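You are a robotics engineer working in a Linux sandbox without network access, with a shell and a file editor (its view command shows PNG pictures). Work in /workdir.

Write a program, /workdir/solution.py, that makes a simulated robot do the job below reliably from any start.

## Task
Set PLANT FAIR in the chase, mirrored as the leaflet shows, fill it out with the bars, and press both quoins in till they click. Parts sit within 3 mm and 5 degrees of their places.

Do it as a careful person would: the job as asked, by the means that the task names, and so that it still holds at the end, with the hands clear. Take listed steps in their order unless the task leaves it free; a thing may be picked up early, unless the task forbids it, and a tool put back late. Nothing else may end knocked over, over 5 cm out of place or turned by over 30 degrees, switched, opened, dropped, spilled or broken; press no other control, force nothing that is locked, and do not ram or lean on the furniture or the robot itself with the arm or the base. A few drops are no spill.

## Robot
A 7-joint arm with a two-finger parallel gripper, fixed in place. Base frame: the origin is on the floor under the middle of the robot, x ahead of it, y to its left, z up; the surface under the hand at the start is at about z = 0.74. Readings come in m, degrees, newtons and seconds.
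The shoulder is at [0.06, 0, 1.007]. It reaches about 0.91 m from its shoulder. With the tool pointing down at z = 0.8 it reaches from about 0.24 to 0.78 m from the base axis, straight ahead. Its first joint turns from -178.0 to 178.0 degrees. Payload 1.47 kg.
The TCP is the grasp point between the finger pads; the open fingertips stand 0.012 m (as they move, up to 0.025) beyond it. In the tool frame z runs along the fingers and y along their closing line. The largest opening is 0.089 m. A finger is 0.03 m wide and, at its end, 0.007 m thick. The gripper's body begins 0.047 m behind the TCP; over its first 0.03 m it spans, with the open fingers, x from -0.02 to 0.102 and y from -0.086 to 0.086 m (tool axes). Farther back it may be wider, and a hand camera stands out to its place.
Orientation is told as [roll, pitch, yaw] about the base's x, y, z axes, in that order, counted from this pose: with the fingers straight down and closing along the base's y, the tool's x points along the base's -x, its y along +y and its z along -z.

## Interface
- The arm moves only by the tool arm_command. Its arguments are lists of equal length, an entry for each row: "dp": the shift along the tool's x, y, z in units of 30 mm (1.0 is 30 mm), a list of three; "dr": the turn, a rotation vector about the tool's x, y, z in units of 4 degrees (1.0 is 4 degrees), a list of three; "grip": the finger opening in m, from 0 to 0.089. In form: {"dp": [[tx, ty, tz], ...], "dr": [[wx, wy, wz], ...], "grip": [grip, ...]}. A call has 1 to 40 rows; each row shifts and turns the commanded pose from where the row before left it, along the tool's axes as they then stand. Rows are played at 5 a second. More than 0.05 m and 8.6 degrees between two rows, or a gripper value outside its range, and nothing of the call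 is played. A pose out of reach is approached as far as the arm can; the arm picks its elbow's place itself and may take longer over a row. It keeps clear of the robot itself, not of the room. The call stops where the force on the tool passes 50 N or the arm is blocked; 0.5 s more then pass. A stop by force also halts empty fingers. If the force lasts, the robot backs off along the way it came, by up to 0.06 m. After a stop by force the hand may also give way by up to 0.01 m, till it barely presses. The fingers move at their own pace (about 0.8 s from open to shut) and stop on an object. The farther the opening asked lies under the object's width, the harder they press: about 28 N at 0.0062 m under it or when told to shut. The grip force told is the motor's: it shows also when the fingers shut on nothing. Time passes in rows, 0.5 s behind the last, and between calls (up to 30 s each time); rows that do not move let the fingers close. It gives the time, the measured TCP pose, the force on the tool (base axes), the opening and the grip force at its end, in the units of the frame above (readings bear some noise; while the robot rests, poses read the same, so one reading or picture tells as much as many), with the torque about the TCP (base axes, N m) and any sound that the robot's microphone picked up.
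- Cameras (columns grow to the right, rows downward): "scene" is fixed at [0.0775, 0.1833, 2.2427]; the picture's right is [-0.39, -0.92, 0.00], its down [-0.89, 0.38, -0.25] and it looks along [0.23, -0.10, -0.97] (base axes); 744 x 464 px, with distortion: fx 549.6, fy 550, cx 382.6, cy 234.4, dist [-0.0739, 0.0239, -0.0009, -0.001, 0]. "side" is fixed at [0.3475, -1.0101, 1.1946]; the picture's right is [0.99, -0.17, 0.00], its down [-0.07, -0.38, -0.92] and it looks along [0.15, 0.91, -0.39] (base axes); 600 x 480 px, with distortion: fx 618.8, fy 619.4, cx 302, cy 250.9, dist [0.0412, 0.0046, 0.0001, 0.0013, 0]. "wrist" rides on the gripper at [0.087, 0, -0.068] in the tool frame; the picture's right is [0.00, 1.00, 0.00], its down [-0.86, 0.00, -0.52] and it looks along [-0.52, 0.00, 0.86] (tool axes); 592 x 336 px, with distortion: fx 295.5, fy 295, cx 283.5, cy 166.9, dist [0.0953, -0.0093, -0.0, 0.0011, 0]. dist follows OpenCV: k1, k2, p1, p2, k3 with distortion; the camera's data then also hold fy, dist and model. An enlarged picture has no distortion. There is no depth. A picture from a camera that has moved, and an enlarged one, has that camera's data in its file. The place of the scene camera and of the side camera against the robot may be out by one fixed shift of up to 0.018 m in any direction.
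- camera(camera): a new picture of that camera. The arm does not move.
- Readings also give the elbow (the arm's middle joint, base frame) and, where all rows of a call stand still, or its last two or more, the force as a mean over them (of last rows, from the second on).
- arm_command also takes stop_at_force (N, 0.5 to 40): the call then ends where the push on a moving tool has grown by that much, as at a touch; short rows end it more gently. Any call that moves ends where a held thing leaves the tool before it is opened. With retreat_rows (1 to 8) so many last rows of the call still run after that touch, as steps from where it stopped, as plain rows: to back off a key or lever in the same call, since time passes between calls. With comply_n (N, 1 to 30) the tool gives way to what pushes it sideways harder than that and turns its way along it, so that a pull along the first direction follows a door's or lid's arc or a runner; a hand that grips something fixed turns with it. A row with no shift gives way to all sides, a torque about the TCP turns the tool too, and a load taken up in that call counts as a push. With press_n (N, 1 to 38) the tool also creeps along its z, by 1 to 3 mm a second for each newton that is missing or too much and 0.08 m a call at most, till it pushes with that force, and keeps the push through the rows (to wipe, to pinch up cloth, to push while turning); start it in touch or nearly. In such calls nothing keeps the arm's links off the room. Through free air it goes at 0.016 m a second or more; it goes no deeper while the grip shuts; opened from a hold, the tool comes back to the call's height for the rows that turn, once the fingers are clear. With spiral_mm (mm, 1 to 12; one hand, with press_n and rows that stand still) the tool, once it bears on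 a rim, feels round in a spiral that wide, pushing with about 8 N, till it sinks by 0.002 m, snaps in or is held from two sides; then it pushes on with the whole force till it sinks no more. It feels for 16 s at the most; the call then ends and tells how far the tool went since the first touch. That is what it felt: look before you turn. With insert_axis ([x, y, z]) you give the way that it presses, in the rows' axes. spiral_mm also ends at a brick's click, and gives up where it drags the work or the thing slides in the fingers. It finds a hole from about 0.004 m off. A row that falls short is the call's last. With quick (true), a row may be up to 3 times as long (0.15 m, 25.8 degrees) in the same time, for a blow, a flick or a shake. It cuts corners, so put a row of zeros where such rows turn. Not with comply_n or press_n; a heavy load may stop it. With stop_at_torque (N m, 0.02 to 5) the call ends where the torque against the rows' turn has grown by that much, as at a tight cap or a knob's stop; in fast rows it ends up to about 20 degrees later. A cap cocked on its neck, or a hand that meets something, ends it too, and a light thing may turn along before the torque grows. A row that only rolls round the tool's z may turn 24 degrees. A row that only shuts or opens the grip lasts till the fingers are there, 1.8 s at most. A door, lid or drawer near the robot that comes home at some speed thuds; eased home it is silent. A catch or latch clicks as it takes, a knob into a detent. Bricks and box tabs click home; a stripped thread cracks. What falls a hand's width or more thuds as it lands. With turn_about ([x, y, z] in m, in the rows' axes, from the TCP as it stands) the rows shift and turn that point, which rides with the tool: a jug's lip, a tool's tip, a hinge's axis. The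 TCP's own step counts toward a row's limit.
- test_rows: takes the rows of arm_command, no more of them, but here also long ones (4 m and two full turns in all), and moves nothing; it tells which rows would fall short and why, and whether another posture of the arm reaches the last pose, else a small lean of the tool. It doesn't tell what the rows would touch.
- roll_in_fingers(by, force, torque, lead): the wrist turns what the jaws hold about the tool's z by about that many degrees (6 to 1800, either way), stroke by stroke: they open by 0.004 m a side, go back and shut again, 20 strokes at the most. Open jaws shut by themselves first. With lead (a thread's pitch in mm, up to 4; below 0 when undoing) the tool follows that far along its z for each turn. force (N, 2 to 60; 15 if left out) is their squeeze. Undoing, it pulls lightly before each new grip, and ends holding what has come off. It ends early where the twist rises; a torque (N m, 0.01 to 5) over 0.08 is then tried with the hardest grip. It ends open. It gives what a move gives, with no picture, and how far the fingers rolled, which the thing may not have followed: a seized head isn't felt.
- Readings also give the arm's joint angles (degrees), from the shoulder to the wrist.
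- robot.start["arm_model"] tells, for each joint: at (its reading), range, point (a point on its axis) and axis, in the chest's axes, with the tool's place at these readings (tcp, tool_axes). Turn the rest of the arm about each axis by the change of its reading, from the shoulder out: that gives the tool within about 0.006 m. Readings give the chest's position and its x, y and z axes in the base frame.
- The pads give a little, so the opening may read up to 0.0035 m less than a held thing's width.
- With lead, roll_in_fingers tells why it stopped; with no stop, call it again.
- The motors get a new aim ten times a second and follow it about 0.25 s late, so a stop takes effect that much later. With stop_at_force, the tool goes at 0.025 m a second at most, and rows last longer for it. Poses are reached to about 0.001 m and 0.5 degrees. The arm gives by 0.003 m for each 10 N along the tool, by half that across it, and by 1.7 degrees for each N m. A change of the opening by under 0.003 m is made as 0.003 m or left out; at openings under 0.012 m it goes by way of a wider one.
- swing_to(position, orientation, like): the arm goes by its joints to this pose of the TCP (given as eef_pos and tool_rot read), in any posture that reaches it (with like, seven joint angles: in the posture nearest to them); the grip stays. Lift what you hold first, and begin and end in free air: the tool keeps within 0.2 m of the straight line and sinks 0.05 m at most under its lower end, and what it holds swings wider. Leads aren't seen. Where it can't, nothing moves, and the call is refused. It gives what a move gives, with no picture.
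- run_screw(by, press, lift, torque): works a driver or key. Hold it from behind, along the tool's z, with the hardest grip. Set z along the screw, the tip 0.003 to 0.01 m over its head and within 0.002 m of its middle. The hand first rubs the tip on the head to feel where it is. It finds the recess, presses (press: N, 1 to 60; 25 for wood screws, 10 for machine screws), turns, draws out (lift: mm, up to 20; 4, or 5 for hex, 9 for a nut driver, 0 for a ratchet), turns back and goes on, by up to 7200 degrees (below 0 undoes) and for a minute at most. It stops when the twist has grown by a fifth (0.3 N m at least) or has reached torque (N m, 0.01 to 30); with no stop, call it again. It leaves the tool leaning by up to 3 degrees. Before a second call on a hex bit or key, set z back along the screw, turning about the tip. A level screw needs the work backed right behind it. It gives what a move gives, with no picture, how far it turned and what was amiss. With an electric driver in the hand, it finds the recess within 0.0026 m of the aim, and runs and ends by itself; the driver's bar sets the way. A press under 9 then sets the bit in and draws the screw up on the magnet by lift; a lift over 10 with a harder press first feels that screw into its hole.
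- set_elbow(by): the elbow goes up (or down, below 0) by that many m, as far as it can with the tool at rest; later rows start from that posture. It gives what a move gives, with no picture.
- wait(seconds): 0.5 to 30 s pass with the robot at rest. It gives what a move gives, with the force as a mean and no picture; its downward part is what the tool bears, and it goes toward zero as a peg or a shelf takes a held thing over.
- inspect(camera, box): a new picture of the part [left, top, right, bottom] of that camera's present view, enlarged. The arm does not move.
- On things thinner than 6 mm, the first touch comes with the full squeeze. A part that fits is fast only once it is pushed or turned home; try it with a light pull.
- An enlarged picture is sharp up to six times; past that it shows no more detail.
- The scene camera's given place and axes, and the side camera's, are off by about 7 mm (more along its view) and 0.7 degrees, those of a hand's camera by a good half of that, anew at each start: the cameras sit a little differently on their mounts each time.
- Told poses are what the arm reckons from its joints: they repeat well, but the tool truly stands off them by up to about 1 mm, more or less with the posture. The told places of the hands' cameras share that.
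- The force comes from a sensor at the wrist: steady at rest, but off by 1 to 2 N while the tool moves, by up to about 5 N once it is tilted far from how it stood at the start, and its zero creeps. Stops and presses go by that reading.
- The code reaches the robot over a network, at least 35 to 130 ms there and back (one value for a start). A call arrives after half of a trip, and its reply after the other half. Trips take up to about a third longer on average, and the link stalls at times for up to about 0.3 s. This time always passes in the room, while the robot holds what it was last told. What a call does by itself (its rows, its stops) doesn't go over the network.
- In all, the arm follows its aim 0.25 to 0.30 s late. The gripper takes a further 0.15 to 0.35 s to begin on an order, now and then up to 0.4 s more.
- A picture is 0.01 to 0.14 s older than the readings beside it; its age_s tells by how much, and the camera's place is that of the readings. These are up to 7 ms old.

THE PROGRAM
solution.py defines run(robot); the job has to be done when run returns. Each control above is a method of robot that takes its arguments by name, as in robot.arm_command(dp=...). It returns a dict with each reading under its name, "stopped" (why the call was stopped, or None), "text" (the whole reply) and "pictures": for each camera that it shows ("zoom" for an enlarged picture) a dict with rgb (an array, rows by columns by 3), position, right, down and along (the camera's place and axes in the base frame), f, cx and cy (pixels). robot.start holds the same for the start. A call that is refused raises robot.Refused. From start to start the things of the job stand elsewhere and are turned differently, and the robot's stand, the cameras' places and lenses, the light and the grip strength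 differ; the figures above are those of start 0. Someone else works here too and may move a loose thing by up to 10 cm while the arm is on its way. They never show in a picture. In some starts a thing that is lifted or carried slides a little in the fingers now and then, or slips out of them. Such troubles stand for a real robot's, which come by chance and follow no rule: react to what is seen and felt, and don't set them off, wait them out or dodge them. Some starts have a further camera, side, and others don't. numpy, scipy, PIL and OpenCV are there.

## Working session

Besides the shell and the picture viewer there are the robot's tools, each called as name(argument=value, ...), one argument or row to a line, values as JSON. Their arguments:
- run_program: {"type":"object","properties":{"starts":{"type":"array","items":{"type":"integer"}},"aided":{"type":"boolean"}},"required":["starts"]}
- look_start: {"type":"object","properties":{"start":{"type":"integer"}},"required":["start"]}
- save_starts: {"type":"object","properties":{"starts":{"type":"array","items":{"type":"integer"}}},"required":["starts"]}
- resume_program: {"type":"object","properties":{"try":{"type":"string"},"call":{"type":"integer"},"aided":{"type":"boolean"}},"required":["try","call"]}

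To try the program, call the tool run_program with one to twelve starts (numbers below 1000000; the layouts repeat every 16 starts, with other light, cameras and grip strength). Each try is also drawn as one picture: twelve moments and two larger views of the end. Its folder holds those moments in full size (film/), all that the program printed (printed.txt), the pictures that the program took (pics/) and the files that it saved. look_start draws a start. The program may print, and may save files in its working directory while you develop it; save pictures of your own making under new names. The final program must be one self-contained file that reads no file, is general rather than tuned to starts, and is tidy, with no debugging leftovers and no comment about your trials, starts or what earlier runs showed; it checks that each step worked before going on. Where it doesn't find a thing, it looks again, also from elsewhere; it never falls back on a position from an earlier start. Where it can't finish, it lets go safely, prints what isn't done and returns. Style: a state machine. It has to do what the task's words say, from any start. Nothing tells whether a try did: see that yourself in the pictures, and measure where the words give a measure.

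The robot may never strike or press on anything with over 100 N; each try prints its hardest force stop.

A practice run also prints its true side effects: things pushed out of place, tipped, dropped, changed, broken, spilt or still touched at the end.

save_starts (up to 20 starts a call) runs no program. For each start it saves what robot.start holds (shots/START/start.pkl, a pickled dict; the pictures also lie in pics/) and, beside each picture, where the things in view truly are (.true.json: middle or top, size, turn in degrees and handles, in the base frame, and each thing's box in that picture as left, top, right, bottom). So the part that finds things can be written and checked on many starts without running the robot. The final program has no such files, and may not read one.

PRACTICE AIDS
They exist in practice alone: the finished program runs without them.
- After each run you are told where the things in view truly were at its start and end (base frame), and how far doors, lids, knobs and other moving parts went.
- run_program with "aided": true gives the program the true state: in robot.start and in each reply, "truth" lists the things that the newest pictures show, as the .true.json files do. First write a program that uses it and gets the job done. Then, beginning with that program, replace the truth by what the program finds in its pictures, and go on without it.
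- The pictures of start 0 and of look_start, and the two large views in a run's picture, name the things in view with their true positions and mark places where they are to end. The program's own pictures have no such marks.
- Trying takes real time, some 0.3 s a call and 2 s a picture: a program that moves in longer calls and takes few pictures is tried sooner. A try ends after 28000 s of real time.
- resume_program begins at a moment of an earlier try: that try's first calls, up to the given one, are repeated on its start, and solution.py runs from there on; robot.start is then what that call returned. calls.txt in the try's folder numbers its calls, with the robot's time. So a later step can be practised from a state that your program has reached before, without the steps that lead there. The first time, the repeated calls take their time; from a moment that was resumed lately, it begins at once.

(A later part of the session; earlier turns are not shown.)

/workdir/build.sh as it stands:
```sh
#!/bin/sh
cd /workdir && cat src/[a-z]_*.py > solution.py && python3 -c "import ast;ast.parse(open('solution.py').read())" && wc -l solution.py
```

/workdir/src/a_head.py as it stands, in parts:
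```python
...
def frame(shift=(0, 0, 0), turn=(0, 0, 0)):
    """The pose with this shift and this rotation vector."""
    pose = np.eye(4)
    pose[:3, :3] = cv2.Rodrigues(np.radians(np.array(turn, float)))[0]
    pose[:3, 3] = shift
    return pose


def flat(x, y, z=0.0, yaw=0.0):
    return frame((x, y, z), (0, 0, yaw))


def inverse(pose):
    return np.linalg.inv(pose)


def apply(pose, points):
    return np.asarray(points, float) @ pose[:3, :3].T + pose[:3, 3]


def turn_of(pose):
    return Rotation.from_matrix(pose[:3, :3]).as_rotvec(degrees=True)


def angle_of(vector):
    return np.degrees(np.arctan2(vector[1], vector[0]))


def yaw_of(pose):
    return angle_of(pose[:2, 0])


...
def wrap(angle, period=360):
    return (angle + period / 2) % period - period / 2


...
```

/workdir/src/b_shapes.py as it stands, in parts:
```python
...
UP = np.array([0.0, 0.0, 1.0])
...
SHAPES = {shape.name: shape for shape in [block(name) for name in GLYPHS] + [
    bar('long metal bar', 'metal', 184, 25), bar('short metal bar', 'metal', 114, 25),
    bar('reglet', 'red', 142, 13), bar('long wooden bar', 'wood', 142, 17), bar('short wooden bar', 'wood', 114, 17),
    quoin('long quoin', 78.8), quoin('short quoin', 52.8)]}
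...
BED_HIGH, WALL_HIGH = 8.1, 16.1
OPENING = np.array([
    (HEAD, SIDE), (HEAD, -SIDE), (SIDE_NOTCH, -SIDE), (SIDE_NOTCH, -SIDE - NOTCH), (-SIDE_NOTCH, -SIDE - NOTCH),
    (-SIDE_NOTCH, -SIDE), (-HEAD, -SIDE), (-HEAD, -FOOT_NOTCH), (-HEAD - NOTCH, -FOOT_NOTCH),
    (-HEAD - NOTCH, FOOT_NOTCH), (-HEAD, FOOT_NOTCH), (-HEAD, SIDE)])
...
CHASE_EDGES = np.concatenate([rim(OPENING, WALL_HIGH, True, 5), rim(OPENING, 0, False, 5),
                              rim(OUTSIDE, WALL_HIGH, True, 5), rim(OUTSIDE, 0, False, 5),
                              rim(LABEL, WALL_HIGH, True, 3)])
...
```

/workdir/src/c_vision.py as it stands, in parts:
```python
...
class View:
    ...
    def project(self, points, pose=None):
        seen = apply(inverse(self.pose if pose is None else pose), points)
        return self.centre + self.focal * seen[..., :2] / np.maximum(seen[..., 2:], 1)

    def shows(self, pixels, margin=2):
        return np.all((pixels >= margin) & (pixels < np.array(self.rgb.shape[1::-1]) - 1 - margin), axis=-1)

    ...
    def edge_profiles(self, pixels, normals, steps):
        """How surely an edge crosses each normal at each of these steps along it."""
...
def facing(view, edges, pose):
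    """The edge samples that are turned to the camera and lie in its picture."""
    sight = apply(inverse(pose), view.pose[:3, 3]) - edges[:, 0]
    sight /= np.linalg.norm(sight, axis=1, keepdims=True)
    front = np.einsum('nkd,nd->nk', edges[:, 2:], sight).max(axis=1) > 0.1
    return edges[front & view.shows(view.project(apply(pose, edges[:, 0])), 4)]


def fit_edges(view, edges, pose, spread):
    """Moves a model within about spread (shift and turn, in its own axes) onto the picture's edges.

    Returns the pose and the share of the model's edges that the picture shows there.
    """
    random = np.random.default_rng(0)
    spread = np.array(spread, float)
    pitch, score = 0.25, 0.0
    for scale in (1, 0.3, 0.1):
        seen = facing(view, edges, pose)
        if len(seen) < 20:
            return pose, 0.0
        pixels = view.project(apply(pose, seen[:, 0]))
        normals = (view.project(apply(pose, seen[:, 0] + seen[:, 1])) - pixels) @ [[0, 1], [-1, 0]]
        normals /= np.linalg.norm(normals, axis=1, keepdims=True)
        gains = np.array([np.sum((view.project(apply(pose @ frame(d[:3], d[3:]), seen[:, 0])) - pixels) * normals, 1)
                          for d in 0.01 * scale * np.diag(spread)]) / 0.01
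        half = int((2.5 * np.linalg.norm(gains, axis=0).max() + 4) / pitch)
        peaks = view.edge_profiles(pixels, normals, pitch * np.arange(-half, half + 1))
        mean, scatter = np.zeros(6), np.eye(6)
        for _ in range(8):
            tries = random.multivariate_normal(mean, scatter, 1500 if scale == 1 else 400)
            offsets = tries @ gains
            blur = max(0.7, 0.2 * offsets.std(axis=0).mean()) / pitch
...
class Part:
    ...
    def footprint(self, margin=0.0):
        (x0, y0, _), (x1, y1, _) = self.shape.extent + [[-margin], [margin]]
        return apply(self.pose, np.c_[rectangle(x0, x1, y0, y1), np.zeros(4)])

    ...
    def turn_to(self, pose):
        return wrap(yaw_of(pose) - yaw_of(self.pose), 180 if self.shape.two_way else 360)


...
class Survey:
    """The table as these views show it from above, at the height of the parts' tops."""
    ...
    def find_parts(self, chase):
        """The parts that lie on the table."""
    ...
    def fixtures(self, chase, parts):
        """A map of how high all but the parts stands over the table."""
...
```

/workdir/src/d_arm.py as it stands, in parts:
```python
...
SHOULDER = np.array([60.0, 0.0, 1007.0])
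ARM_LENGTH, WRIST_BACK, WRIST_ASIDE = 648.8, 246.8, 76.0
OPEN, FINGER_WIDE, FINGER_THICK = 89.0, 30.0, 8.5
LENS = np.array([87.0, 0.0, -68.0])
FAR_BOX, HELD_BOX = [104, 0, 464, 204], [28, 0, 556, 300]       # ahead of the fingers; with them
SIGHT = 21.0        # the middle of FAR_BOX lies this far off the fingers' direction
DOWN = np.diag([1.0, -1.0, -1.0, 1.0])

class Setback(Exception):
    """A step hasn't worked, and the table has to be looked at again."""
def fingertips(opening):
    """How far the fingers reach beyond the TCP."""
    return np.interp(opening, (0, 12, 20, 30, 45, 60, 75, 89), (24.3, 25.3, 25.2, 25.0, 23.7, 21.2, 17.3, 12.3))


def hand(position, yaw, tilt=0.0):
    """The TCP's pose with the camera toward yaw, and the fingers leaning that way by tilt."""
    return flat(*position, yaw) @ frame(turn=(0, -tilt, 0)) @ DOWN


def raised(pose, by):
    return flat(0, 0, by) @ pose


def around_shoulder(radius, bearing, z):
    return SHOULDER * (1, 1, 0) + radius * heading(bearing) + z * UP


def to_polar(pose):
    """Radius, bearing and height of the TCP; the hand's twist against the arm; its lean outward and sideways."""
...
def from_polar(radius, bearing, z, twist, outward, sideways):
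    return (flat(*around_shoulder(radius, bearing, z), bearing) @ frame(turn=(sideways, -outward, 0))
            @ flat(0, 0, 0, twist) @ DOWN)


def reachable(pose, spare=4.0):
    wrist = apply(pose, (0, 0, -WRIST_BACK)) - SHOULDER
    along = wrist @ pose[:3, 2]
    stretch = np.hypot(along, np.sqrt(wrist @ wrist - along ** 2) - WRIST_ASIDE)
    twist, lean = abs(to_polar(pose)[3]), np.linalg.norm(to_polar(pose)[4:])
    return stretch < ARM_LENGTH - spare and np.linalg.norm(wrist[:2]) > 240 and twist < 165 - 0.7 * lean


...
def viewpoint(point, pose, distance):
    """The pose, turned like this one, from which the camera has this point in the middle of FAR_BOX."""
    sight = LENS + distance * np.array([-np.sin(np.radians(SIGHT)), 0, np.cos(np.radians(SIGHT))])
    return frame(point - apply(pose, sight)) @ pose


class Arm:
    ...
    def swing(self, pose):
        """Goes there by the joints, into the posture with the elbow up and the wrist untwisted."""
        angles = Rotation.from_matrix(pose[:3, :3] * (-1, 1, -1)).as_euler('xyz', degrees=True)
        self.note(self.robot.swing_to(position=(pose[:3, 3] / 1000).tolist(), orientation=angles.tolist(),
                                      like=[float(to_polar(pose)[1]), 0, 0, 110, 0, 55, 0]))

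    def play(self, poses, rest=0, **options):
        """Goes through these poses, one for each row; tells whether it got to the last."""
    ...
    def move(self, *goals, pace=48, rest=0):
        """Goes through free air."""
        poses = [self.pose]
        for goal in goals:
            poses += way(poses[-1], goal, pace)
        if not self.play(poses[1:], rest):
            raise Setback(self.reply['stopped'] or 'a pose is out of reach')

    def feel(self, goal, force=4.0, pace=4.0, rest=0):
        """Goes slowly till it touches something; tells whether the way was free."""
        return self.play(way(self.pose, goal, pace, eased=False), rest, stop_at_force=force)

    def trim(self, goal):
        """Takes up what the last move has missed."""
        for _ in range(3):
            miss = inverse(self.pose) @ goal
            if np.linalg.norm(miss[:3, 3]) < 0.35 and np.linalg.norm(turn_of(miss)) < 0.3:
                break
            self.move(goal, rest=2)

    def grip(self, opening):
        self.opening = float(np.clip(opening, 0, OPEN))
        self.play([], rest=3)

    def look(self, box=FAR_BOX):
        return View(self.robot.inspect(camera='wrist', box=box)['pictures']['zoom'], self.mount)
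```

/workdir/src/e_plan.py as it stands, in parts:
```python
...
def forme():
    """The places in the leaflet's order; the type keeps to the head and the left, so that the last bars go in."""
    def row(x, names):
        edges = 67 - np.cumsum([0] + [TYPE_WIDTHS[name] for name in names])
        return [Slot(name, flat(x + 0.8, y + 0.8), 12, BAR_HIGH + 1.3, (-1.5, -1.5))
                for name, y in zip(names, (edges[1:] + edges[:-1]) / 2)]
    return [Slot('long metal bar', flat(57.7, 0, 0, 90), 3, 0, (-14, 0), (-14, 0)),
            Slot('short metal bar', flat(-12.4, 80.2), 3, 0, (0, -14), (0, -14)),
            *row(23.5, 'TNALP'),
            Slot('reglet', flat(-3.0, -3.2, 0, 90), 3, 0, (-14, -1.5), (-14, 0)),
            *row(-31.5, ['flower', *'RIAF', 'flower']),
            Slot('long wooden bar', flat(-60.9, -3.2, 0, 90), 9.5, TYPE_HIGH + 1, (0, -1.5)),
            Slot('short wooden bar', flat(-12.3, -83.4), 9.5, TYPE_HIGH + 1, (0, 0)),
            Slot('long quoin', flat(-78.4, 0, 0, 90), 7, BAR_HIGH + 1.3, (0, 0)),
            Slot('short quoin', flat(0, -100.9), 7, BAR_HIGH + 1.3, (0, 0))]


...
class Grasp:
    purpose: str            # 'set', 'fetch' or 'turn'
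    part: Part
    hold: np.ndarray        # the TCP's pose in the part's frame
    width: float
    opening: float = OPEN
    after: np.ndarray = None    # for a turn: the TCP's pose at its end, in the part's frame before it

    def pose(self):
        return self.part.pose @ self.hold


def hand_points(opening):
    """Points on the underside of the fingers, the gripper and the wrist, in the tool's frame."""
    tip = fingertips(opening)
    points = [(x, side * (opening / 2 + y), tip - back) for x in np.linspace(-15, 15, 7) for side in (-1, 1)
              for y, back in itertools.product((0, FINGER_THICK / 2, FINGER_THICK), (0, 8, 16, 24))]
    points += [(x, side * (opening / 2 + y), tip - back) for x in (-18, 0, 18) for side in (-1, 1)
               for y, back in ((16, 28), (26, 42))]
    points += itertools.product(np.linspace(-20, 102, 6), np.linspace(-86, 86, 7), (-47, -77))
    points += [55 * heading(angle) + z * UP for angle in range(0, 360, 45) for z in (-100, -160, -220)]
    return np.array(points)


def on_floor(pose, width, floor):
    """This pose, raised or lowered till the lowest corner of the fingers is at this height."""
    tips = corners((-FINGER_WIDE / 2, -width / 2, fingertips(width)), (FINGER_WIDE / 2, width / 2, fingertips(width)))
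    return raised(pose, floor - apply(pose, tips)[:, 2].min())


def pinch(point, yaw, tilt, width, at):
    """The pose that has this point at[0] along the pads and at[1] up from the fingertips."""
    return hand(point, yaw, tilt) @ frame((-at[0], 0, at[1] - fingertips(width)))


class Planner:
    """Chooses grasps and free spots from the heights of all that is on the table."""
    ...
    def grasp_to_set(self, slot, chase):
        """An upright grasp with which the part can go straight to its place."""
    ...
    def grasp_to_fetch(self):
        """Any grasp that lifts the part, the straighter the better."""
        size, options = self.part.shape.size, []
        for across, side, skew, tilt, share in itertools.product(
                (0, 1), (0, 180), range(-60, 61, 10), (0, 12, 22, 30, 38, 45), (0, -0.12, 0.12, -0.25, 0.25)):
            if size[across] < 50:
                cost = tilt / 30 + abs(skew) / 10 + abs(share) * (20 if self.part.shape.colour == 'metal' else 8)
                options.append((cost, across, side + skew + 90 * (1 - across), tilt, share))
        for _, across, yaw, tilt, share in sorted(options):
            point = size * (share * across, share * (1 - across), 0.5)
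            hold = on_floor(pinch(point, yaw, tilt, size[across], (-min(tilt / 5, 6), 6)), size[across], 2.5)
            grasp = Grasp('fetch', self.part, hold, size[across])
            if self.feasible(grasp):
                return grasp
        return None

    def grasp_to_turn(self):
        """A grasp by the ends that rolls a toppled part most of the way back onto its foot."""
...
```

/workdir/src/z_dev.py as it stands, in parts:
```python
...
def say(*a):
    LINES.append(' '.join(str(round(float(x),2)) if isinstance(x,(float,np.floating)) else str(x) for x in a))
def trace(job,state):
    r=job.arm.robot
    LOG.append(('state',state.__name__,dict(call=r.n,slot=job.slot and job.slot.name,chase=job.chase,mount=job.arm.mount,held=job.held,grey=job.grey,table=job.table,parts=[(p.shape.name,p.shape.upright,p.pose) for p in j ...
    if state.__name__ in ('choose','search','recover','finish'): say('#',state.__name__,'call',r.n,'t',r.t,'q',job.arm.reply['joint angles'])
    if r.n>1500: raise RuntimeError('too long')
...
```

View /workdir/v/a.png

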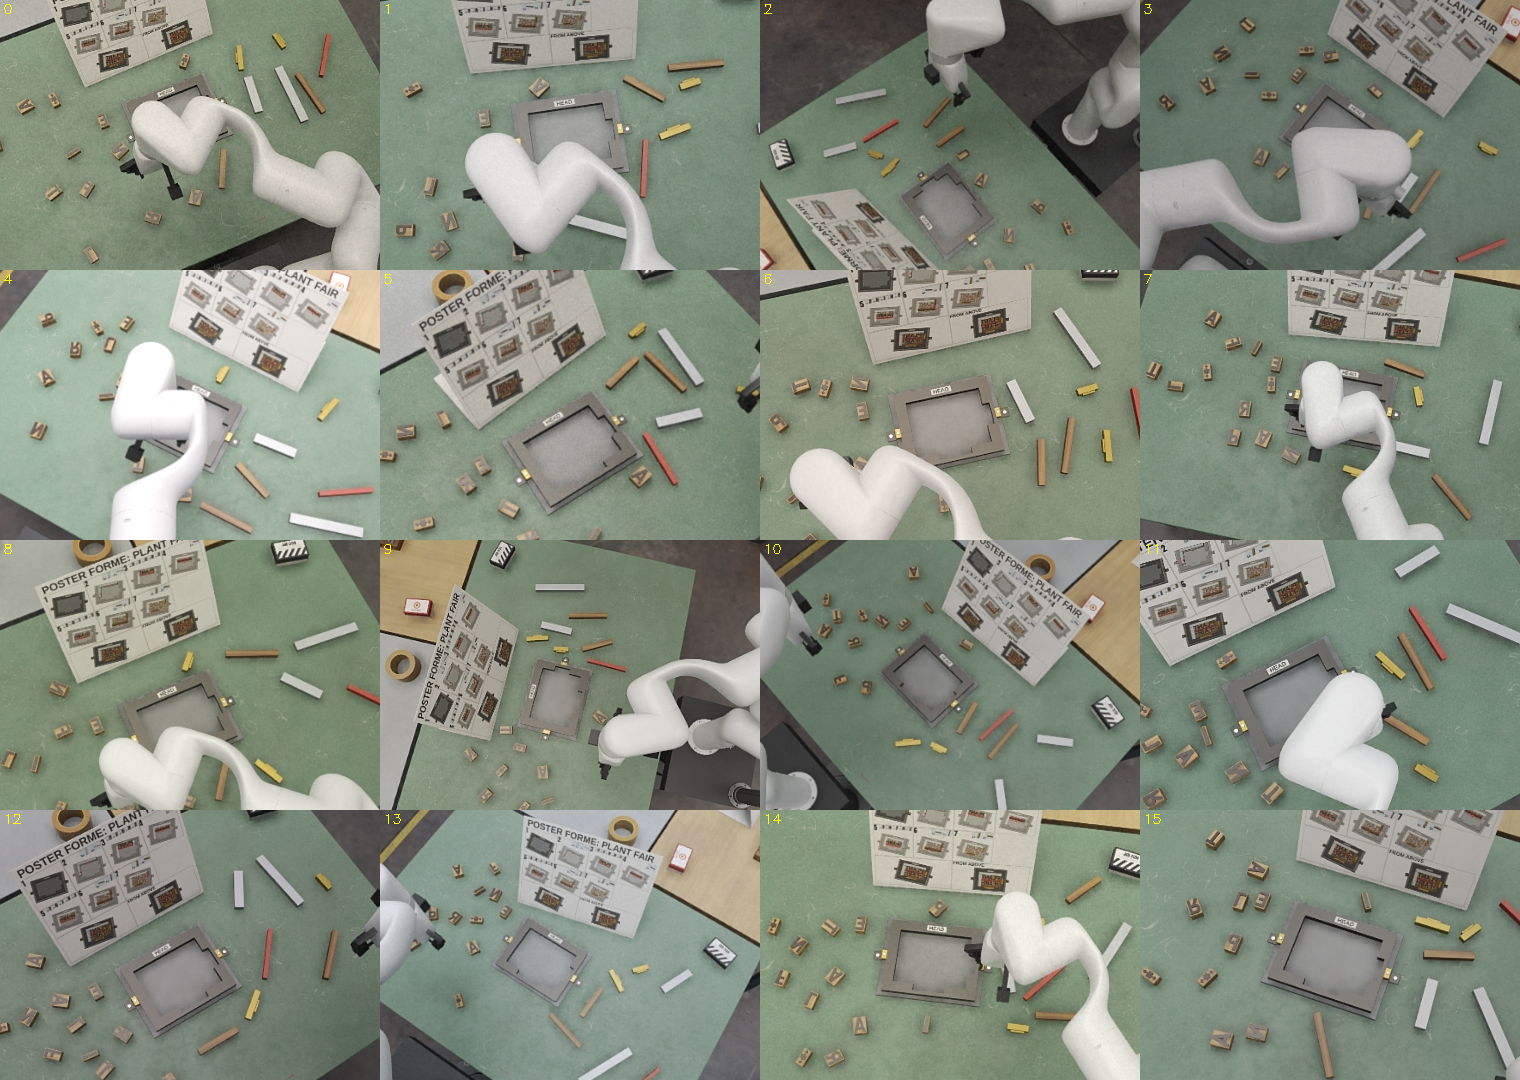

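```bash
cd /workdir; python3 - <<'E'
import re
def sub(path,old,new,count=1):
    s=open(path).read(); assert old in s,(path,old); open(path,'w').write(s.replace(old,new,count))
# vision: per-direction support
sub('src/c_vision.py','''def fit_edges(view, edges, pose, spread):''','''def across_edges(view, edges, pose):
    """Where these edge samples lie in the picture, and their normals there."""
    pixels = view.project(apply(pose, edges[:, 0]))
    normals = (view.project(apply(pose, edges[:, 0] + edges[:, 1])) - pixels) @ [[0, 1], [-1, 0]]
    return pixels, normals / np.linalg.norm(normals, axis=1, keepdims=True)


def agreement(view, edges, pose):
    """The share of a model's lengthwise or of its crosswise edges that the picture shows, whichever is less."""
    seen = facing(view, edges, pose)
    groups = [np.abs(seen[:, 1, axis]) > 0.7 for axis in (0, 1)]
    if min(map(np.sum, groups)) < 4:
        return 0.0
    support = view.edge_profiles(*across_edges(view, seen, pose), np.linspace(-1.5, 1.5, 13)).max(axis=1)
    return min(support[group].mean() for group in groups)


def fit_edges(view, edges, pose, spread):''')
sub('src/c_vision.py','''        pixels = view.project(apply(pose, seen[:, 0]))
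        normals = (view.project(apply(pose, seen[:, 0] + seen[:, 1])) - pixels) @ [[0, 1], [-1, 0]]
        normals /= np.linalg.norm(normals, axis=1, keepdims=True)
''','''        pixels, normals = across_edges(view, seen, pose)
''')
# arm
sub('src/d_arm.py','OPEN, FINGER_WIDE, FINGER_THICK = 89.0, 30.0, 8.5','OPEN, FINGER_WIDE = 89.0, 30.0\nFINGER_BACK = ((6.6, 0), (6.6, 8), (13.2, 8.3), (13.2, 16), (14, 24), (16, 28), (26, 42))    # (thick, from the tip)')
sub('src/e_plan.py','''    points = [(x, side * (opening / 2 + y), tip - back) for x in np.linspace(-15, 15, 7) for side in (-1, 1)
              for y, back in itertools.product((0, FINGER_THICK / 2, FINGER_THICK), (0, 8, 16, 24))]
    points += [(x, side * (opening / 2 + y), tip - back) for x in (-18, 0, 18) for side in (-1, 1)
               for y, back in ((16, 28), (26, 42))]
''','''    points = [(x, side * (opening / 2 + share * thick), tip - back) for x in np.linspace(-15, 15, 7)
              for side in (-1, 1) for thick, back in FINGER_BACK for share in (0, 0.5, 1)]
''')
sub('src/e_plan.py',"3, 0, (-14, 0), (-14, 0))","3, 0, (-19, 0), (-19, 0))")
sub('src/e_plan.py',"3, 0, (0, -14), (0, -14))","3, 0, (0, -19), (0, -19))")
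sub('src/e_plan.py',"3, 0, (-14, -1.5), (-14, 0))","3, 0, (-19, -1.5), (-19, 0))")
sub('src/d_arm.py','''    def feel(self, goal,''','''    def travel(self, goal):
        """Takes the empty hand there; it turns and sweeps round only well inside the leaflet's distance."""
        ends = [to_polar(self.pose), to_polar(goal)]
        height = max(end[2] for end in ends)
        self.move(*[from_polar(np.clip(end[0], *INNER), end[1], height, end[3], 0, 0) for end in ends], goal, rest=2)

    def feel(self, goal,''')
sub('src/d_arm.py','''DOWN = np.diag''','''INNER = (380, 580)  # between these distances from the shoulder the hand can turn freely
DOWN = np.diag''')
sub('src/d_arm.py','''    def trim(self, goal):
        """Takes up what the last move has missed."""
        for _ in range(3):
            miss = inverse(self.pose) @ goal
            if np.linalg.norm(miss[:3, 3]) < 0.35 and np.linalg.norm(turn_of(miss)) < 0.3:
                break
            self.move(goal, rest=2)

    def grip(self, opening):
        self.opening = float(np.clip(opening, 0, OPEN))
        self.play([], rest=3)
''','''    def trim(self, goal, points):
        """Takes up what the last move has missed, as it shows at these points that ride with the tool."""
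        for _ in range(5):
            miss = np.abs(apply(self.pose, points) - apply(goal, points))[:, :2].max()
            say('    trim', miss)
            if miss < 0.5:
                break
            self.move(goal, rest=2)

    def grip(self, opening):
        self.opening = float(np.clip(opening, 0, OPEN))
        self.play([], rest=5)
''')
E
cat > src/f_job.py <<'E'
# ------------------------------------------------------------------------------------ the job

TABLE = 740.0           # roughly; the fingers feel for the true height
CARRY = 42.0            # a carried part's foot keeps this far over the table
LOOK = 310.0            # from the camera to a part that it looks at


class Job:
    """The state machine: each state does one step, checks it, and returns the next state."""

    def __init__(self, robot):
        self.arm = Arm(robot)
        self.slots = forme()
        self.table, self.grey, self.chase, self.fixtures = TABLE, None, None, None
        self.parts, self.surveys, self.setbacks = [], 0, 0
        self.slot = self.grasp = self.planner = self.held = None

    def run(self):
        self.arm.swing(self.over(around_shoulder(400, 0, TABLE)))
        state = self.find_chase
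        while state:
            trace(self, state)
            try:
                state = state()
            except (Setback, self.arm.robot.Refused) as trouble:
                print('Setback:', trouble)
                say('SETBACK', trouble)
                self.setbacks += 1
                state = self.recover if self.setbacks < 8 else None

    # -- looking

    def over(self, point, height=430):
        """The pose from which the camera looks down at this point, as steeply as the arm's reach allows."""
        radius, bearing = to_polar(frame(point))[:2]
        middle = around_shoulder(np.clip(radius, 380, 830), bearing, self.table)
        slant = np.arctan2(np.clip(radius - 690, 0, 140), height)
        return viewpoint(middle, hand(middle, bearing, SIGHT + np.degrees(slant)), height / np.cos(slant))

    def view_from(self, pose, box=FAR_BOX):
        self.arm.move(pose, rest=2)
        return self.arm.look(box)

    def survey(self):
        """Views of the whole table, each time from a little elsewhere."""
        shift = (0, 9, -9)[self.surveys % 3]
        self.surveys += 1
        stations = ((380, 0), (380, 40), (590, 50), (800, 42), (800, 14), (590, 17), (590, -17), (800, -14), (800, -42),
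                    (590, -50), (380, -40))
        poses = [self.over(around_shoulder(radius, bearing + shift, self.table)) for radius, bearing in stations]
        self.arm.travel(poses[0])
        return [self.view_from(pose) for pose in poses]

    def take_stock(self, views):
        survey = Survey(views, self.table, self.grey)
        self.parts = survey.find_parts(self.chase)
        self.fixtures = survey.fixtures(self.chase, self.parts)
        say('stock', len(self.parts), sorted(p.shape.name[:9] for p in self.parts))

    def look_again(self, point):
        """Brings the parts around this point up to date."""
        self.arm.travel(self.over(point))
        view = self.arm.look()
        found = [part for part in Survey([view], self.table, self.grey).find_parts(self.chase)
                 if view.shows(view.project(part.footprint(5))).all()]
        self.parts = found + [part for part in self.parts if not view.shows(view.project(part.footprint(10))).all()
                              and all(other.distance(part.pose[:, 3]) > 10 for other in found)]
        say('  again', [(p.shape.name, p.shape.upright is None) for p in found])

    def look_at_held(self):
        """Measures how the part sits in the fingers; tells whether it was seen there."""
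        arm, edges = self.arm, self.grasp.part.shape.edges
        view, expected = arm.look(HELD_BOX), arm.pose @ self.held
        across = np.abs(self.held[1, :3]) > 0.7
        for wide in (2, 6):
            spread = np.r_[np.where(across, 0.3, wide), np.where(across, wide, 0.3)]
            pose, score = fit_edges(view, edges, expected, spread)
            slide = inverse(expected) @ pose
            say('  held', score, agreement(view, edges, pose), slide[:3, 3], turn_of(slide), arm.width)
            if agreement(view, edges, pose) > 0.45:
                self.held = inverse(arm.pose) @ pose
                return True
        return False

    # -- states

    def find_chase(self):
        self.views = self.survey()
        survey = Survey(self.views, self.table)
        self.grey, self.chase = survey.grey, survey.find_chase()
        if self.chase is not None:
            return self.calibrate
        return self.find_chase if self.surveys < 3 else self.finish

    def calibrate(self):
        """Measures the chase and the camera's seat on the hand, by touch and from several sides."""
        arm, middle, yaw = self.arm, self.chase[:3, 3], yaw_of(self.chase)
        views = [self.view_from(viewpoint(apply(self.chase, (0, aside, 0)), hand(middle, yaw + twist, tilt), distance),
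                                HELD_BOX)
                 for aside, twist, tilt, distance in ((-130, 0, 28, 420), (130, 0, 28, 420), (-20, 90, 0, 320),
                                                      (0, 0, -8, 320), (20, -90, 0, 320))]
        fits = [fit_edges(view, CHASE_EDGES, self.chase, (7, 7, 5, 0.5, 0.5, 2)) for view in views]
        if min(score for _, score in fits) < 0.6:
            return self.find_chase if self.surveys < 3 else self.finish
        arm.opening = 0.0
        arm.move(on_floor(hand(middle, yaw - 90), 0, middle[2] + 35))
        touched = not arm.feel(raised(arm.pose, -28)) or not arm.feel(raised(arm.pose, -20), 3, 0.8)
        bed = arm.pose[2, 3] - fingertips(0)
        arm.move(raised(arm.pose, 60))
        arm.opening = OPEN
        if not touched:
            return self.finish
        marks = np.array([(*corner, z) for corner in OPENING for z in (0, WALL_HIGH)])

        def misses(x):
            chase, mount = flat(x[6], x[7], bed, x[8]), frame(x[:3], x[3:6])
            return np.concatenate([x[:3] / 10, x[3:6]] + [
                (view.project(apply(chase, marks), view.told @ mount) - view.project(apply(seen, marks))).ravel()
                for view, (seen, _) in zip(views, fits)])
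        x = least_squares(misses, [0, 0, 0, 0, 0, 0, *middle[:2], yaw]).x
        say('cal', x, bed, np.std(misses(x)), [round(float(s), 2) for _, s in fits])
        self.chase, arm.mount, self.table = flat(x[6], x[7], bed, x[8]), frame(x[:3], x[3:6]), bed - BED_HIGH
        for view in self.views:
            view.pose = view.told @ arm.mount
        self.take_stock(self.views)
        return self.choose

    def search(self):
        self.take_stock(self.survey())
        return self.choose

    def choose(self):
        """Takes the next empty place, a part for it and a grasp."""
        self.slot = slot = next((slot for slot in self.slots if slot.part is None), None)
        if slot is None:
            return self.finish
        slot.tries += 1
        if slot.tries > 6:
            return self.finish
        for part in sorted((part for part in self.parts if part.shape.name == slot.name),
                           key=lambda part: part.distance(SHOULDER)):
            others = [other for other in self.parts + [s.part for s in self.slots if s.part] if other is not part]
            self.planner = planner = Planner(self.fixtures, self.table, others, part)
            self.grasp = (planner.grasp_to_set(slot, self.chase) if part.shape.upright is None
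                          else planner.grasp_to_turn()) or planner.grasp_to_fetch()
            if self.grasp:
                say(slot.name, self.grasp.purpose, to_polar(self.grasp.pose()), self.grasp.opening)
                return self.approach
        return self.search

    def approach(self):
        """Looks at the part from over its grasp."""
        arm, part = self.arm, self.grasp.part
        middle = apply(part.pose, part.shape.size * (0, 0, 0.5))
        pose = viewpoint(middle, self.grasp.pose(), LOOK)
        arm.opening = OPEN
        arm.travel(pose if reachable(pose, 15) else self.over(middle, LOOK))
        view = arm.look()
        pose, score = fit_edges(view, part.shape.edges, part.pose, (1.5, 1.5, 0, 0, 0, 1.5))
        say('  seen', score, agreement(view, part.shape.edges, pose), (inverse(part.pose) @ pose)[:3, 3], part.turn_to(pose))
        if agreement(view, part.shape.edges, pose) < 0.55:
            self.look_again(middle)
            return self.choose
        part.pose = pose
        return self.pick

    def pick(self):
        arm, grasp = self.arm, self.grasp
        pose = grasp.pose()
        ready = pose @ frame((0, 0, 30 / pose[2, 2]))
        arm.opening = grasp.opening
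        if np.linalg.norm(turn_of(inverse(arm.pose) @ pose)) > 15:
            arm.travel(ready)
        else:
            arm.move(ready, rest=2)
        if not arm.feel(pose, rest=2):
            raise Setback(f'the fingers met something on the way to the {self.slot.name}')
        arm.grip(0)
        say('  grip', arm.width, grasp.width, (inverse(pose) @ arm.pose)[:3, 3], arm.reply['force'])
        if abs(arm.width - grasp.width) > 3:
            raise Setback(f'the fingers missed the {self.slot.name}')
        self.picked, self.held = arm.pose, grasp.seat(arm.pose)
        if not self.look_at_held():
            raise Setback(f'the {self.slot.name} is not as it should be in the fingers')
        self.parts.remove(self.planner.part)
        return {'set': self.carry, 'fetch': self.set_aside, 'turn': self.turn_over}[grasp.purpose]

    def bring(self, goal):
        """Carries the held part to over this pose, turning it well away from the leaflet."""
        arm = self.arm
        ends = [raised(pose, self.table + CARRY - (pose @ self.held)[2, 3]) for pose in (arm.pose, goal)]
        inner = [from_polar(np.clip(polar[0], *INNER), *polar[1:]) for polar in map(to_polar, ends)]
        arm.move(ends[0], pace=15)
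        arm.move(*inner, ends[1], pace=30, rest=2)
        self.check_grip()

    def check_grip(self):
        if self.arm.width < self.grasp.width - 4:
            raise Setback(f'the {self.slot.name} has slipped out')

    def let_go(self, extra):
        """Opens the fingers and draws them back."""
        arm = self.arm
        arm.grip(arm.width + extra)
        arm.move(arm.pose @ frame((0, 0, 35 / arm.pose[2, 2])), pace=15)
        arm.opening, self.held = OPEN, None

    def set_aside(self):
        """Puts the held part on a free spot within easy reach."""
        arm = self.arm
        spot = self.planner.spot(self.picked, self.held, arm.width)
        if spot is None:
            spot = self.picked
        self.bring(spot)
        free = arm.feel(raised(spot, 3), 3) and arm.feel(raised(spot, 0.3), 3, 1)
        say('  aside', to_polar(spot), free, (arm.pose @ self.held)[:3, 3], turn_of(arm.pose @ self.held))
        point = (arm.pose @ self.held)[:3, 3]
        self.let_go(14)
        self.look_again(point)
        return self.choose

    def turn_over(self):
        arm, grasp = self.arm, self.grasp
        end = grasp.part.pose @ grasp.after
        arm.move(raised(arm.pose, 25), raised(end, 25), raised(end, 8), pace=15)
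        self.check_grip()
        free = arm.feel(end, 3, 1.5)
        say('  turned', free, (inverse(end) @ arm.pose)[:3, 3])
        self.let_go(12)
        self.look_again(grasp.part.pose[:3, 3])
        return self.choose

    def goal(self, offset, foot):
        """The TCP's pose that holds the part this far beside its place and this high over the bed."""
        return self.chase @ flat(*offset, foot) @ self.slot.place @ inverse(self.held)

    def carry(self):
        """Brings the part over its place and looks how it sits in the fingers."""
        self.bring(self.goal(self.slot.entry, 0))
        if not self.look_at_held():
            return self.set_aside
        return self.insert

    def insert(self):
        arm, slot = self.arm, self.slot
        foot = max(0.4, on_floor(self.goal(slot.entry, 0), arm.width, self.chase[2, 3] + slot.floor)[2, 3]
                   - self.goal(slot.entry, 0)[2, 3])
        arm.move(self.goal(slot.entry, 26), rest=2)
        arm.trim(self.goal(slot.entry, 26), Part(self.grasp.part.shape, self.held).footprint())
        free = arm.feel(self.goal(slot.entry, foot), 3, 2.5, rest=2)
        at = inverse(self.chase) @ arm.pose @ self.held
        say('  down', free, foot, at[:3, 3] - slot.place[:3, 3], turn_of(inverse(slot.place) @ at), arm.reply['force'])
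        if not free and at[2, 3] > foot + 2:
            slot.tries += 1
            return self.carry if slot.tries < 6 else self.set_aside
        if slot.entry != slot.drop:
            arm.feel(self.goal(slot.drop, foot), 5, 1, rest=2)
        at = inverse(self.chase) @ arm.pose @ self.held
        say('  at', at[:3, 3] - slot.place[:3, 3], turn_of(inverse(slot.place) @ at), arm.reply['force'])
        self.let_go(5)
        if any(slot.drop):
            self.push(np.sign(-np.array(slot.drop)), np.linalg.norm(slot.drop))
        return self.check

    def push(self, direction, length):
        """Pushes the part home with the sides of both fingers."""
        arm, slot = self.arm, self.slot
        shape, direction = SHAPES[slot.name], np.append(direction, 0)
        back = abs(shape.size @ (direction @ slot.place[:3, :3])) / 2 + FINGER_WIDE / 2
        yaw = yaw_of(self.chase) + angle_of(direction)
        arm.opening = 45.0

        def behind(gap, height):
            point = apply(self.chase, slot.place[:3, 3] - (back + gap) * direction)
            return on_floor(hand(point, yaw), arm.opening, point[2] + height)
        arm.move(behind(length + 5, 35), rest=3)
        if arm.feel(behind(length + 5, 3)):
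            free = arm.feel(behind(3, 3), 5, 3) and arm.feel(behind(0, 3), 4, 0.7, rest=2)
            say('  push', free, (inverse(self.chase) @ arm.pose)[:3, 3] - (inverse(self.chase) @ behind(0, 3))[:3, 3], arm.reply['force'])
        away = frame(self.chase[:3, :3] @ (-3 * direction)) @ arm.pose
        arm.move(away, raised(away, 35), pace=15)
        arm.opening = OPEN

    def check(self):
        """Looks whether the part sits in its place."""
        slot, shape = self.slot, SHAPES[self.slot.name]
        place = self.chase @ slot.place
        view = self.view_from(viewpoint(apply(place, shape.size * UP), self.arm.pose, LOOK))
        tops = shape.edges[shape.edges[:, 0, 2] > shape.size[2] - 0.1]
        pose, score = fit_edges(view, tops, place, (1, 1, 0, 0, 0, 1))
        off = inverse(self.chase) @ pose
        say('  check', score, agreement(view, tops, pose), off[:3, 3] - slot.place[:3, 3], wrap(yaw_of(off) - yaw_of(slot.place)))
        slot.part = Part(shape, pose)
        return self.lock if shape.colour == 'brass' else self.choose

    def lock(self):
        """Presses the quoin down till it clicks."""
        arm, place = self.arm, self.chase @ self.slot.place
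        arm.opening = 0.0
        arm.move(on_floor(hand(place[:3, 3], yaw_of(arm.pose)), 0, place[2, 3] + 36), rest=2)
        arm.feel(raised(arm.pose, -22), 3, 1.5)
        say('  touch', arm.pose[2, 3] - fingertips(0) - place[2, 3], arm.reply['force'])
        for force in (12, 24, 36):
            arm.play([], rest=10, press_n=force)
            say('  press', arm.pose[2, 3] - fingertips(0) - place[2, 3], arm.reply['force'], arm.reply['text'].split('chest axes')[-1][60:])
        arm.move(raised(arm.pose, 40), pace=15)
        arm.opening = OPEN
        return self.choose

    def recover(self):
        self.let_go(10)
        return self.search

    def finish(self):
        self.arm.travel(self.over(self.chase[:3, 3], 320))
        self.arm.look()
        missing = [slot.name for slot in self.slots if slot.part is None]
        print('Not done: ' + ', '.join(missing) if missing else 'The forme is set and locked.')
        return None


def run(robot):
    Job(robot).run()


E
python3 - <<'E'
def sub(path,old,new,count=1):
    s=open(path).read(); assert old in s,(path,old); open(path,'w').write(s.replace(old,new,count))
sub('/workdir/src/e_plan.py','''        return self.part.pose @ self.hold

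''','''        return self.part.pose @ self.hold

    def seat(self, pose):
        """The part's pose in the tool's frame, once the fingers have shut at this pose and squared it up."""
        across = self.hold[:3, 1] * (1, 1, 0)
        square = flat(0, 0, 0, wrap(angle_of(across), 90))
        held = inverse(pose) @ self.part.pose @ square
        held[1, 3] -= apply(held, self.part.shape.size * (0, 0, 0.5))[1]
        return held

''')
E
./build.sh
```

```text
1162 solution.py
```

```bash
cd /workdir; python3 - <<'E'
import re
def sub(path,old,new,count=1):
    s=open(path).read(); assert old in s,(path,old); open(path,'w').write(s.replace(old,new,count))
s=open('src/e_plan.py').read()
a=s.index('    def seat(self, pose):'); b=s.index('def hand_points')
open('src/e_plan.py','w').write(s[:a]+'\n'+s[b:])
sub('src/e_plan.py','''    after: np.ndarray = None    # for a turn: the TCP's pose at its end, in the part's frame before it
''','''    after: np.ndarray = None    # for a turn: the TCP's pose at its end, in the part's frame before it
    shut: np.ndarray = None     # for a fetch: the hold once the fingers have squared the part up
''')
sub('src/e_plan.py','''                options.append((cost, across, side + skew + 90 * (1 - across), tilt, share))
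        for _, across, yaw, tilt, share in sorted(options):
            point = size * (share * across, share * (1 - across), 0.5)
            hold = on_floor(pinch(point, yaw, tilt, size[across], (-min(tilt / 5, 6), 6)), size[across], 2.5)
            grasp = Grasp('fetch', self.part, hold, size[across])
''','''                options.append((cost, across, side + 90 * (1 - across), skew, tilt, share))
        for _, across, yaw, skew, tilt, share in sorted(options):
            point, width = size * (share * across, share * (1 - across), 0.5), size[across]
            hold, shut = (on_floor(pinch(point, yaw + turn, tilt, width, (-min(tilt / 5, 6), 6)), width, 2.5)
                          for turn in (skew, 0))
            grasp = Grasp('fetch', self.part, hold, width, shut=shut)
''')
sub('src/f_job.py','arm.pose, grasp.seat(arm.pose)','arm.pose, inverse(grasp.hold if grasp.shut is None else grasp.shut)')
E
./build.sh; python3 - <<'E'
exec(open('/workdir/dev/lib.py').read())
class R: start={'eef_pos':[.4,0,1],'tool_rot':[0,0,0],'gripper_width':.08}
j=Job(R())
for r in (300,380,590,690,750,800,830,900):
    for h in (310,430):
        p=j.over(around_shoulder(r,10,740),h); print(r,h,to_polar(p),reachable(p),reachable(p,15))
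E
```

```text
1156 solution.py
300 310 [323.15  10.   955.34   0.    21.     0.  ] False False
300 430 [ 323.15   10.   1075.34    0.     21.      0.  ] False False
380 310 [323.15  10.   955.34   0.    21.     0.  ] False False
380 430 [ 323.15   10.   1075.34    0.     21.      0.  ] False False
590 310 [533.15  10.   955.34  -0.    21.    -0.  ] True True
590 430 [ 533.15   10.   1075.34   -0.     21.     -0.  ] True True
690 310 [633.15  10.   955.34  -0.    21.    -0.  ] True True
690 430 [ 633.15   10.   1075.34   -0.     21.     -0.  ] True True
750 310 [652.17  10.   946.26   0.    31.95   0.  ] True True
750 430 [ 646.77   10.   1068.39    0.     28.94    0.  ] True True
800 310 [668.08  10.   941.78  -0.    40.54  -0.  ] True True
800 430 [ 658.38   10.   1064.2    -0.     35.35   -0.  ] True True
830 310 [677.15  10.   940.33  -0.    45.3   -0.  ] True True
830 430 [ 665.25   10.   1062.39   -0.     39.03   -0.  ] True True
900 310 [677.15  10.   940.33  -0.    45.3   -0.  ] True True
900 430 [ 665.25   10.   1062.39   -0.     39.03   -0.  ] True True
```

```bash
cd /workdir; sed -i 's/np.clip(radius, 380, 830)/np.clip(radius, 395, 830)/; s/((380, 0), (380, 40)/((395, 0), (395, 40)/; s/(380, -40))/(395, -40))/' src/f_job.py; ./build.sh
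```

```text
1156 solution.py
```

run_program(
  starts=[1],
)

```text
start 1: the program ran to its end; ended at 500 s after 265 calls; force stops 0; side effects: none; picture: runs/011_start1/film.png
truly, at the start (base frame, m): long metal bar middle [0.382, -0.039, 0.749], turned 67.0 degrees; short metal bar middle [0.552, -0.53, 0.749], turned 84.0 degrees; red reglet middle [0.501, -0.178, 0.749], turned -12.0 degrees; short wooden bar middle [0.701, -0.213, 0.749], turned -128.0 degrees; long wooden bar middle [0.742, -0.353, 0.749], turned -92.0 degrees; wood type t block middle [0.347, 0.147, 0.752], turned 77.0 degrees; wood type n block middle [0.441, 0.303, 0.752], turned -77.0 degrees; wood type a block middle [0.74, 0.046, 0.752], turned 39.0 degrees; wood type l block middle [0.531, 0.34, 0.752], turned -109.0 degrees; wood type p block middle [0.435, 0.411, 0.752], turned -8.0 degrees; flower ornament middle [0.783, 0.363, 0.752], turned -158.0 degrees; wood type r block middle [0.376, 0.332, 0.752], turned -150.0 degrees; wood type i block middle [0.52, 0.204, 0.752], turned -80.0 degrees; wood type a block middle [0.568, 0.503, 0.752], turned -136.0 degrees; wood type f block middle [0.597, 0.22, 0.752], turned 134.0 degrees; flower ornament middle [0.438, 0.121, 0.752], turned -67.0 degrees
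truly, at the end (base frame, m): long metal bar middle [0.663, -0.01, 0.757], turned 90.0 degrees; short metal bar middle [0.592, 0.07, 0.757], turned 180.0 degrees; red reglet middle [0.501, -0.178, 0.749], turned -12.0 degrees; short wooden bar middle [0.701, -0.213, 0.749], turned -128.0 degrees; long wooden bar middle [0.742, -0.353, 0.749], turned -92.0 degrees; wood type t block middle [0.347, 0.147, 0.752], turned 77.0 degrees; wood type n block middle [0.441, 0.303, 0.752], turned -77.0 degrees; wood type a block middle [0.74, 0.046, 0.752], turned 39.0 degrees; wood type l block middle [0.531, 0.34, 0.752], turned -109.0 degrees; wood type p block middle [0.435, 0.411, 0.752], turned -8.0 degrees; flower ornament middle [0.783, 0.363, 0.752], turned -158.0 degrees; wood type r block middle [0.376, 0.332, 0.752], turned -150.0 degrees; wood type i block middle [0.52, 0.204, 0.752], turned -80.0 degrees; wood type a block middle [0.568, 0.503, 0.752], turned -136.0 degrees; wood type f block middle [0.597, 0.22, 0.752], turned 134.0 degrees; flower ornament middle [0.438, 0.121, 0.752], turned -67.0 degrees
Setback: the fingers missed the short metal bar
Setback: the T is not as it should be in the fingers
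Setback: the T is not as it should be in the fingers
Setback: the T is not as it should be in the fingers
Setback: the T is not as it should be in the fingers
Not done: T, N, A, L, P, reglet, flower, R, I, A, F, flower, long wooden bar, short wooden bar, long quoin, short quoin
```

```bash
cd /workdir; cat runs/011_start1/trace.txt | cut -c1-200
```

```text
cal [ -2.63   3.61   5.11   0.21  -0.54  -0.18 604.83 -10.09   0.21] 748.2 0.23 [0.7, 0.74, 0.87, 0.85, 0.85]
stock 19 ['A', 'A', 'E', 'F', 'I', 'L', 'N', 'P', 'R', 'T', 'flower', 'flower', 'long meta', 'long quoi', 'long wood', 'reglet', 'short met', 'short quo', 'short woo']
# choose call 38 t 58.7 q [24.0, 26.3, -28.3, 109.0, 16.0, 48.5, 78.1]
long metal bar set [328.85  -4.35 768.21  71.08   0.     0.  ] 36.6
  seen 0.97 0.98 [ 0.57 -0.33  0.  ] 0.05
  grip 24.7 24.6 [ 1.22 -0.76 -0.69] [0.3, 0.4, -0.1]
  held 0.74 0.61 [-1.6  -0.35 -0.16] [0.05 0.59 0.27] 24.7
  held 0.75 0.68 [ 0.61  0.08 -0.03] [-0.03 -0.59  0.04] 24.7
    trim 0.25
  down True 0.4 [-19.25  -0.14   0.89] [0.12 0.   0.  ] [0.1, 0.3, -0.7]
  at [-19.25  -0.14   0.89] [0.12 0.   0.  ] [0.1, 0.3, -0.7]
  push True [-0.13 -0.02 -0.7 ] [-0.2, 0.4, 0.2]
  check 0.98 0.98 [ 0.05 -0.13  0.  ] -0.09
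# choose call 58 t 104.7 q [26.6, 38.8, -44.0, 68.7, 25.9, 82.2, -14.1]
short metal bar fetch [722.11 -47.07 770.28 -48.47   7.96  -8.98] 36.6
  seen 0.96 0.99 [ 0.22 -0.38  0.  ] -0.02
  grip 0.0 24.6 [-0.1  -0.44  0.67] [-0.2, 0.4, 0.1]
SETBACK the fingers missed the short metal bar
# recover call 63 t 116.8 q [-18.8, 72.1, -52.5, 58.2, 45.7, 60.5, 34.3]
# search call 65 t 120.0 q [-16.2, 69.0, -55.7, 60.3, 46.3, 63.5, 33.6]
stock 18 ['A', 'A', 'E', 'F', 'I', 'L', 'N', 'P', 'R', 'T', 'flower', 'flower', 'long quoi', 'long wood', 'reglet', 'short met', 'short quo', 'short woo']
# choose call 88 t 151.4 q [96.9, 57.7, -147.5, 140.7, 38.4, 74.4, -33.7]
short metal bar set [701.54 -39.55 768.21 -55.79   0.     0.  ] 36.6
  seen 0.89 0.99 [-0.32  0.03  0.  ] 0.04
  grip 24.7 24.6 [-0.44 -1.3   0.71] [0.3, 0.0, 0.3]
  held 0.56 0.57 [0.73 0.05 0.06] [ 0.07 -0.29 -0.04] 24.7
  held 0.82 0.74 [ 0.28  0.13 -0.3 ] [-0.02 -0.27  0.1 ] 24.7
    trim 0.19
  down True 0.4 [ -0.15 -19.48   0.45] [-0.15  0.14 -0.05] [0.4, 0.1, -0.6]
  at [ -0.15 -19.48   0.45] [-0.15  0.14 -0.05] [0.4, 0.1, -0.6]
  push True [ 0.66 -0.07  0.5 ] [-0.4, -1.4, 0.1]
  check 0.93 0.99 [-0.06  0.2   0.  ] -0.01
# choose call 108 t 201.8 q [128.5, -47.2, -91.7, 94.2, -47.1, 85.9, -49.5]
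T fetch [321.84  27.16 767.67 138.86   0.     0.  ] 38.6
  seen 0.71 0.76 [-0.11 -0.74  0.  ] 0.84
  grip 27.0 26.6 [-0.06  0.01 -0.23] [0.2, 0.2, 0.4]
  held 0.44 0.44 [ 1.69 -0.02 -1.56] [ 0.14 -4.32  0.1 ] 27.0
  held 0.44 0.42 [ 1.75  0.03 -1.56] [ 0.25 -4.42  0.12] 27.0
SETBACK the T is not as it should be in the fingers
# recover call 114 t 212.7 q [110.1, -68.1, -90.5, 152.1, -80.1, 70.5, -86.6]
# search call 116 t 216.0 q [107.6, -68.3, -82.9, 151.9, -73.7, 74.2, -88.4]
stock 17 ['A', 'A', 'E', 'F', 'I', 'L', 'N', 'P', 'R', 'T', 'flower', 'flower', 'long quoi', 'long wood', 'reglet', 'short quo', 'short woo']
# choose call 140 t 250.6 q [-5.3, -53.8, -28.3, 141.6, -32.5, 70.0, 28.8]
T set [324.59  27.59 776.09  49.37   0.     0.  ] 53.6
  seen 0.81 0.89 [ 0.24 -0.36  0.  ] 0.13
  grip 42.2 41.6 [ 0.24 -0.47  0.09] [0.4, 0.1, -0.4]
  held 0.49 0.36 [-0.25  0.71 -0.41] [-0.9  -0.01  0.  ] 42.2
  held 0.49 0.36 [-0.21  0.77 -0.5 ] [-1.   -0.07  0.02] 42.2
SETBACK the T is not as it should be in the fingers
# recover call 146 t 270.8 q [52.0, -3.5, -24.9, 158.7, -3.9, 24.5, -46.2]
# search call 148 t 274.1 q [50.1, -11.3, -23.7, 157.7, -8.6, 32.9, -42.8]
stock 17 ['A', 'A', 'E', 'F', 'I', 'L', 'N', 'P', 'R', 'T', 'flower', 'flower', 'long quoi', 'long wood', 'reglet', 'short quo', 'short woo']
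# choose call 171 t 304.7 q [-2.4, -51.2, -24.9, 141.8, -28.0, 67.6, 24.7]
T set [324.23  27.67 776.09  49.51   0.     0.  ] 53.6
  seen 0.83 0.93 [0.04 0.24 0.  ] -0.0
  grip 42.2 41.6 [ 0.01  0.25 -0.61] [0.0, 0.2, -0.1]
  held 0.43 0.28 [-0.14 -0.37 -1.11] [-1.15  0.01  0.02] 42.2
  held 0.43 0.28 [-0.15 -0.55 -1.06] [-1.42  0.01  0.02] 42.2
SETBACK the T is not as it should be in the fingers
# recover call 177 t 324.2 q [45.1, -3.4, -17.9, 158.6, -2.8, 24.9, -47.5]
# search call 179 t 327.6 q [43.7, -11.1, -17.1, 157.7, -6.2, 33.2, -45.0]
stock 17 ['A', 'A', 'E', 'F', 'I', 'L', 'N', 'P', 'R', 'T', 'flower', 'flower', 'long quoi', 'long wood', 'reglet', 'short quo', 'short woo']
# choose call 202 t 358.0 q [-0.6, -49.2, -20.8, 142.4, -22.7, 65.2, 19.8]
T fetch [321.82  27.2  767.67 139.39   0.     0.  ] 38.6
  seen 0.67 0.76 [ 0.17 -0.62  0.  ] 0.87
  grip 27.0 26.6 [ 0.92 -0.55  0.17] [0.0, 0.3, 0.0]
  held 0.46 0.55 [-1.51 -0.44 -1.02] [ 0.   -1.41  0.  ] 27.0
  aside [321.04  27.33 767.5  139.87  -0.08   0.06] True [347.42 147.71 739.7 ] [  2.2   -0.24 167.19]
  again [('T', True), ('I', True), ('R', True), ('flower', True), ('N', True)]
# choose call 217 t 399.8 q [37.7, -45.9, -7.5, 143.5, -7.7, 61.4, 6.7]
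T fetch [322.28  27.19 767.67 140.25   0.     0.  ] 38.6
  seen 0.72 0.81 [-0.17 -0.07  0.  ] -0.1
  grip 27.0 26.6 [ 0.03 -0.51 -0.23] [-0.2, 0.0, -0.3]
  held 0.46 0.46 [ 1.69 -0.24 -1.83] [ 0.2  -4.2   0.24] 27.0
  aside [322.1   27.11 767.9  140.39   0.     0.  ] True [345.5 147.6 739. ] [  6.18  -0.38 167.64]
  again [('T', True), ('I', True), ('R', True), ('flower', True), ('N', True)]
# choose call 231 t 435.0 q [40.0, -45.6, -8.7, 143.1, -9.3, 61.7, 8.4]
T fetch [322.02  27.13 767.67 140.33   0.     0.  ] 38.6
  seen 0.71 0.82 [ 0.08 -0.26  0.  ] -0.27
  grip 27.0 26.6 [-0.01 -0.4   0.17] [0.1, 0.2, 0.0]
  held 0.44 0.41 [ 0.86 -0.19 -0.86] [ 0.17 -3.25  0.38] 27.0
  held 0.44 0.4 [ 1.   -0.2  -0.97] [ 0.17 -3.61  0.41] 27.0
SETBACK the T is not as it should be in the fingers
# recover call 237 t 451.0 q [69.3, -2.4, -43.1, 159.4, -5.0, 22.4, -136.3]
# search call 239 t 454.3 q [65.5, -11.8, -40.9, 158.3, -14.6, 31.6, -129.4]
stock 17 ['A', 'A', 'E', 'F', 'I', 'L', 'N', 'P', 'R', 'T', 'flower', 'flower', 'long quoi', 'long wood', 'reglet', 'short quo', 'short woo']
# choose call 263 t 488.5 q [-11.0, -51.8, -25.5, 142.1, -28.3, 67.6, 24.5]
# finish call 263 t 488.5 q [-11.0, -51.8, -25.5, 142.1, -28.3, 67.6, 24.5]
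```

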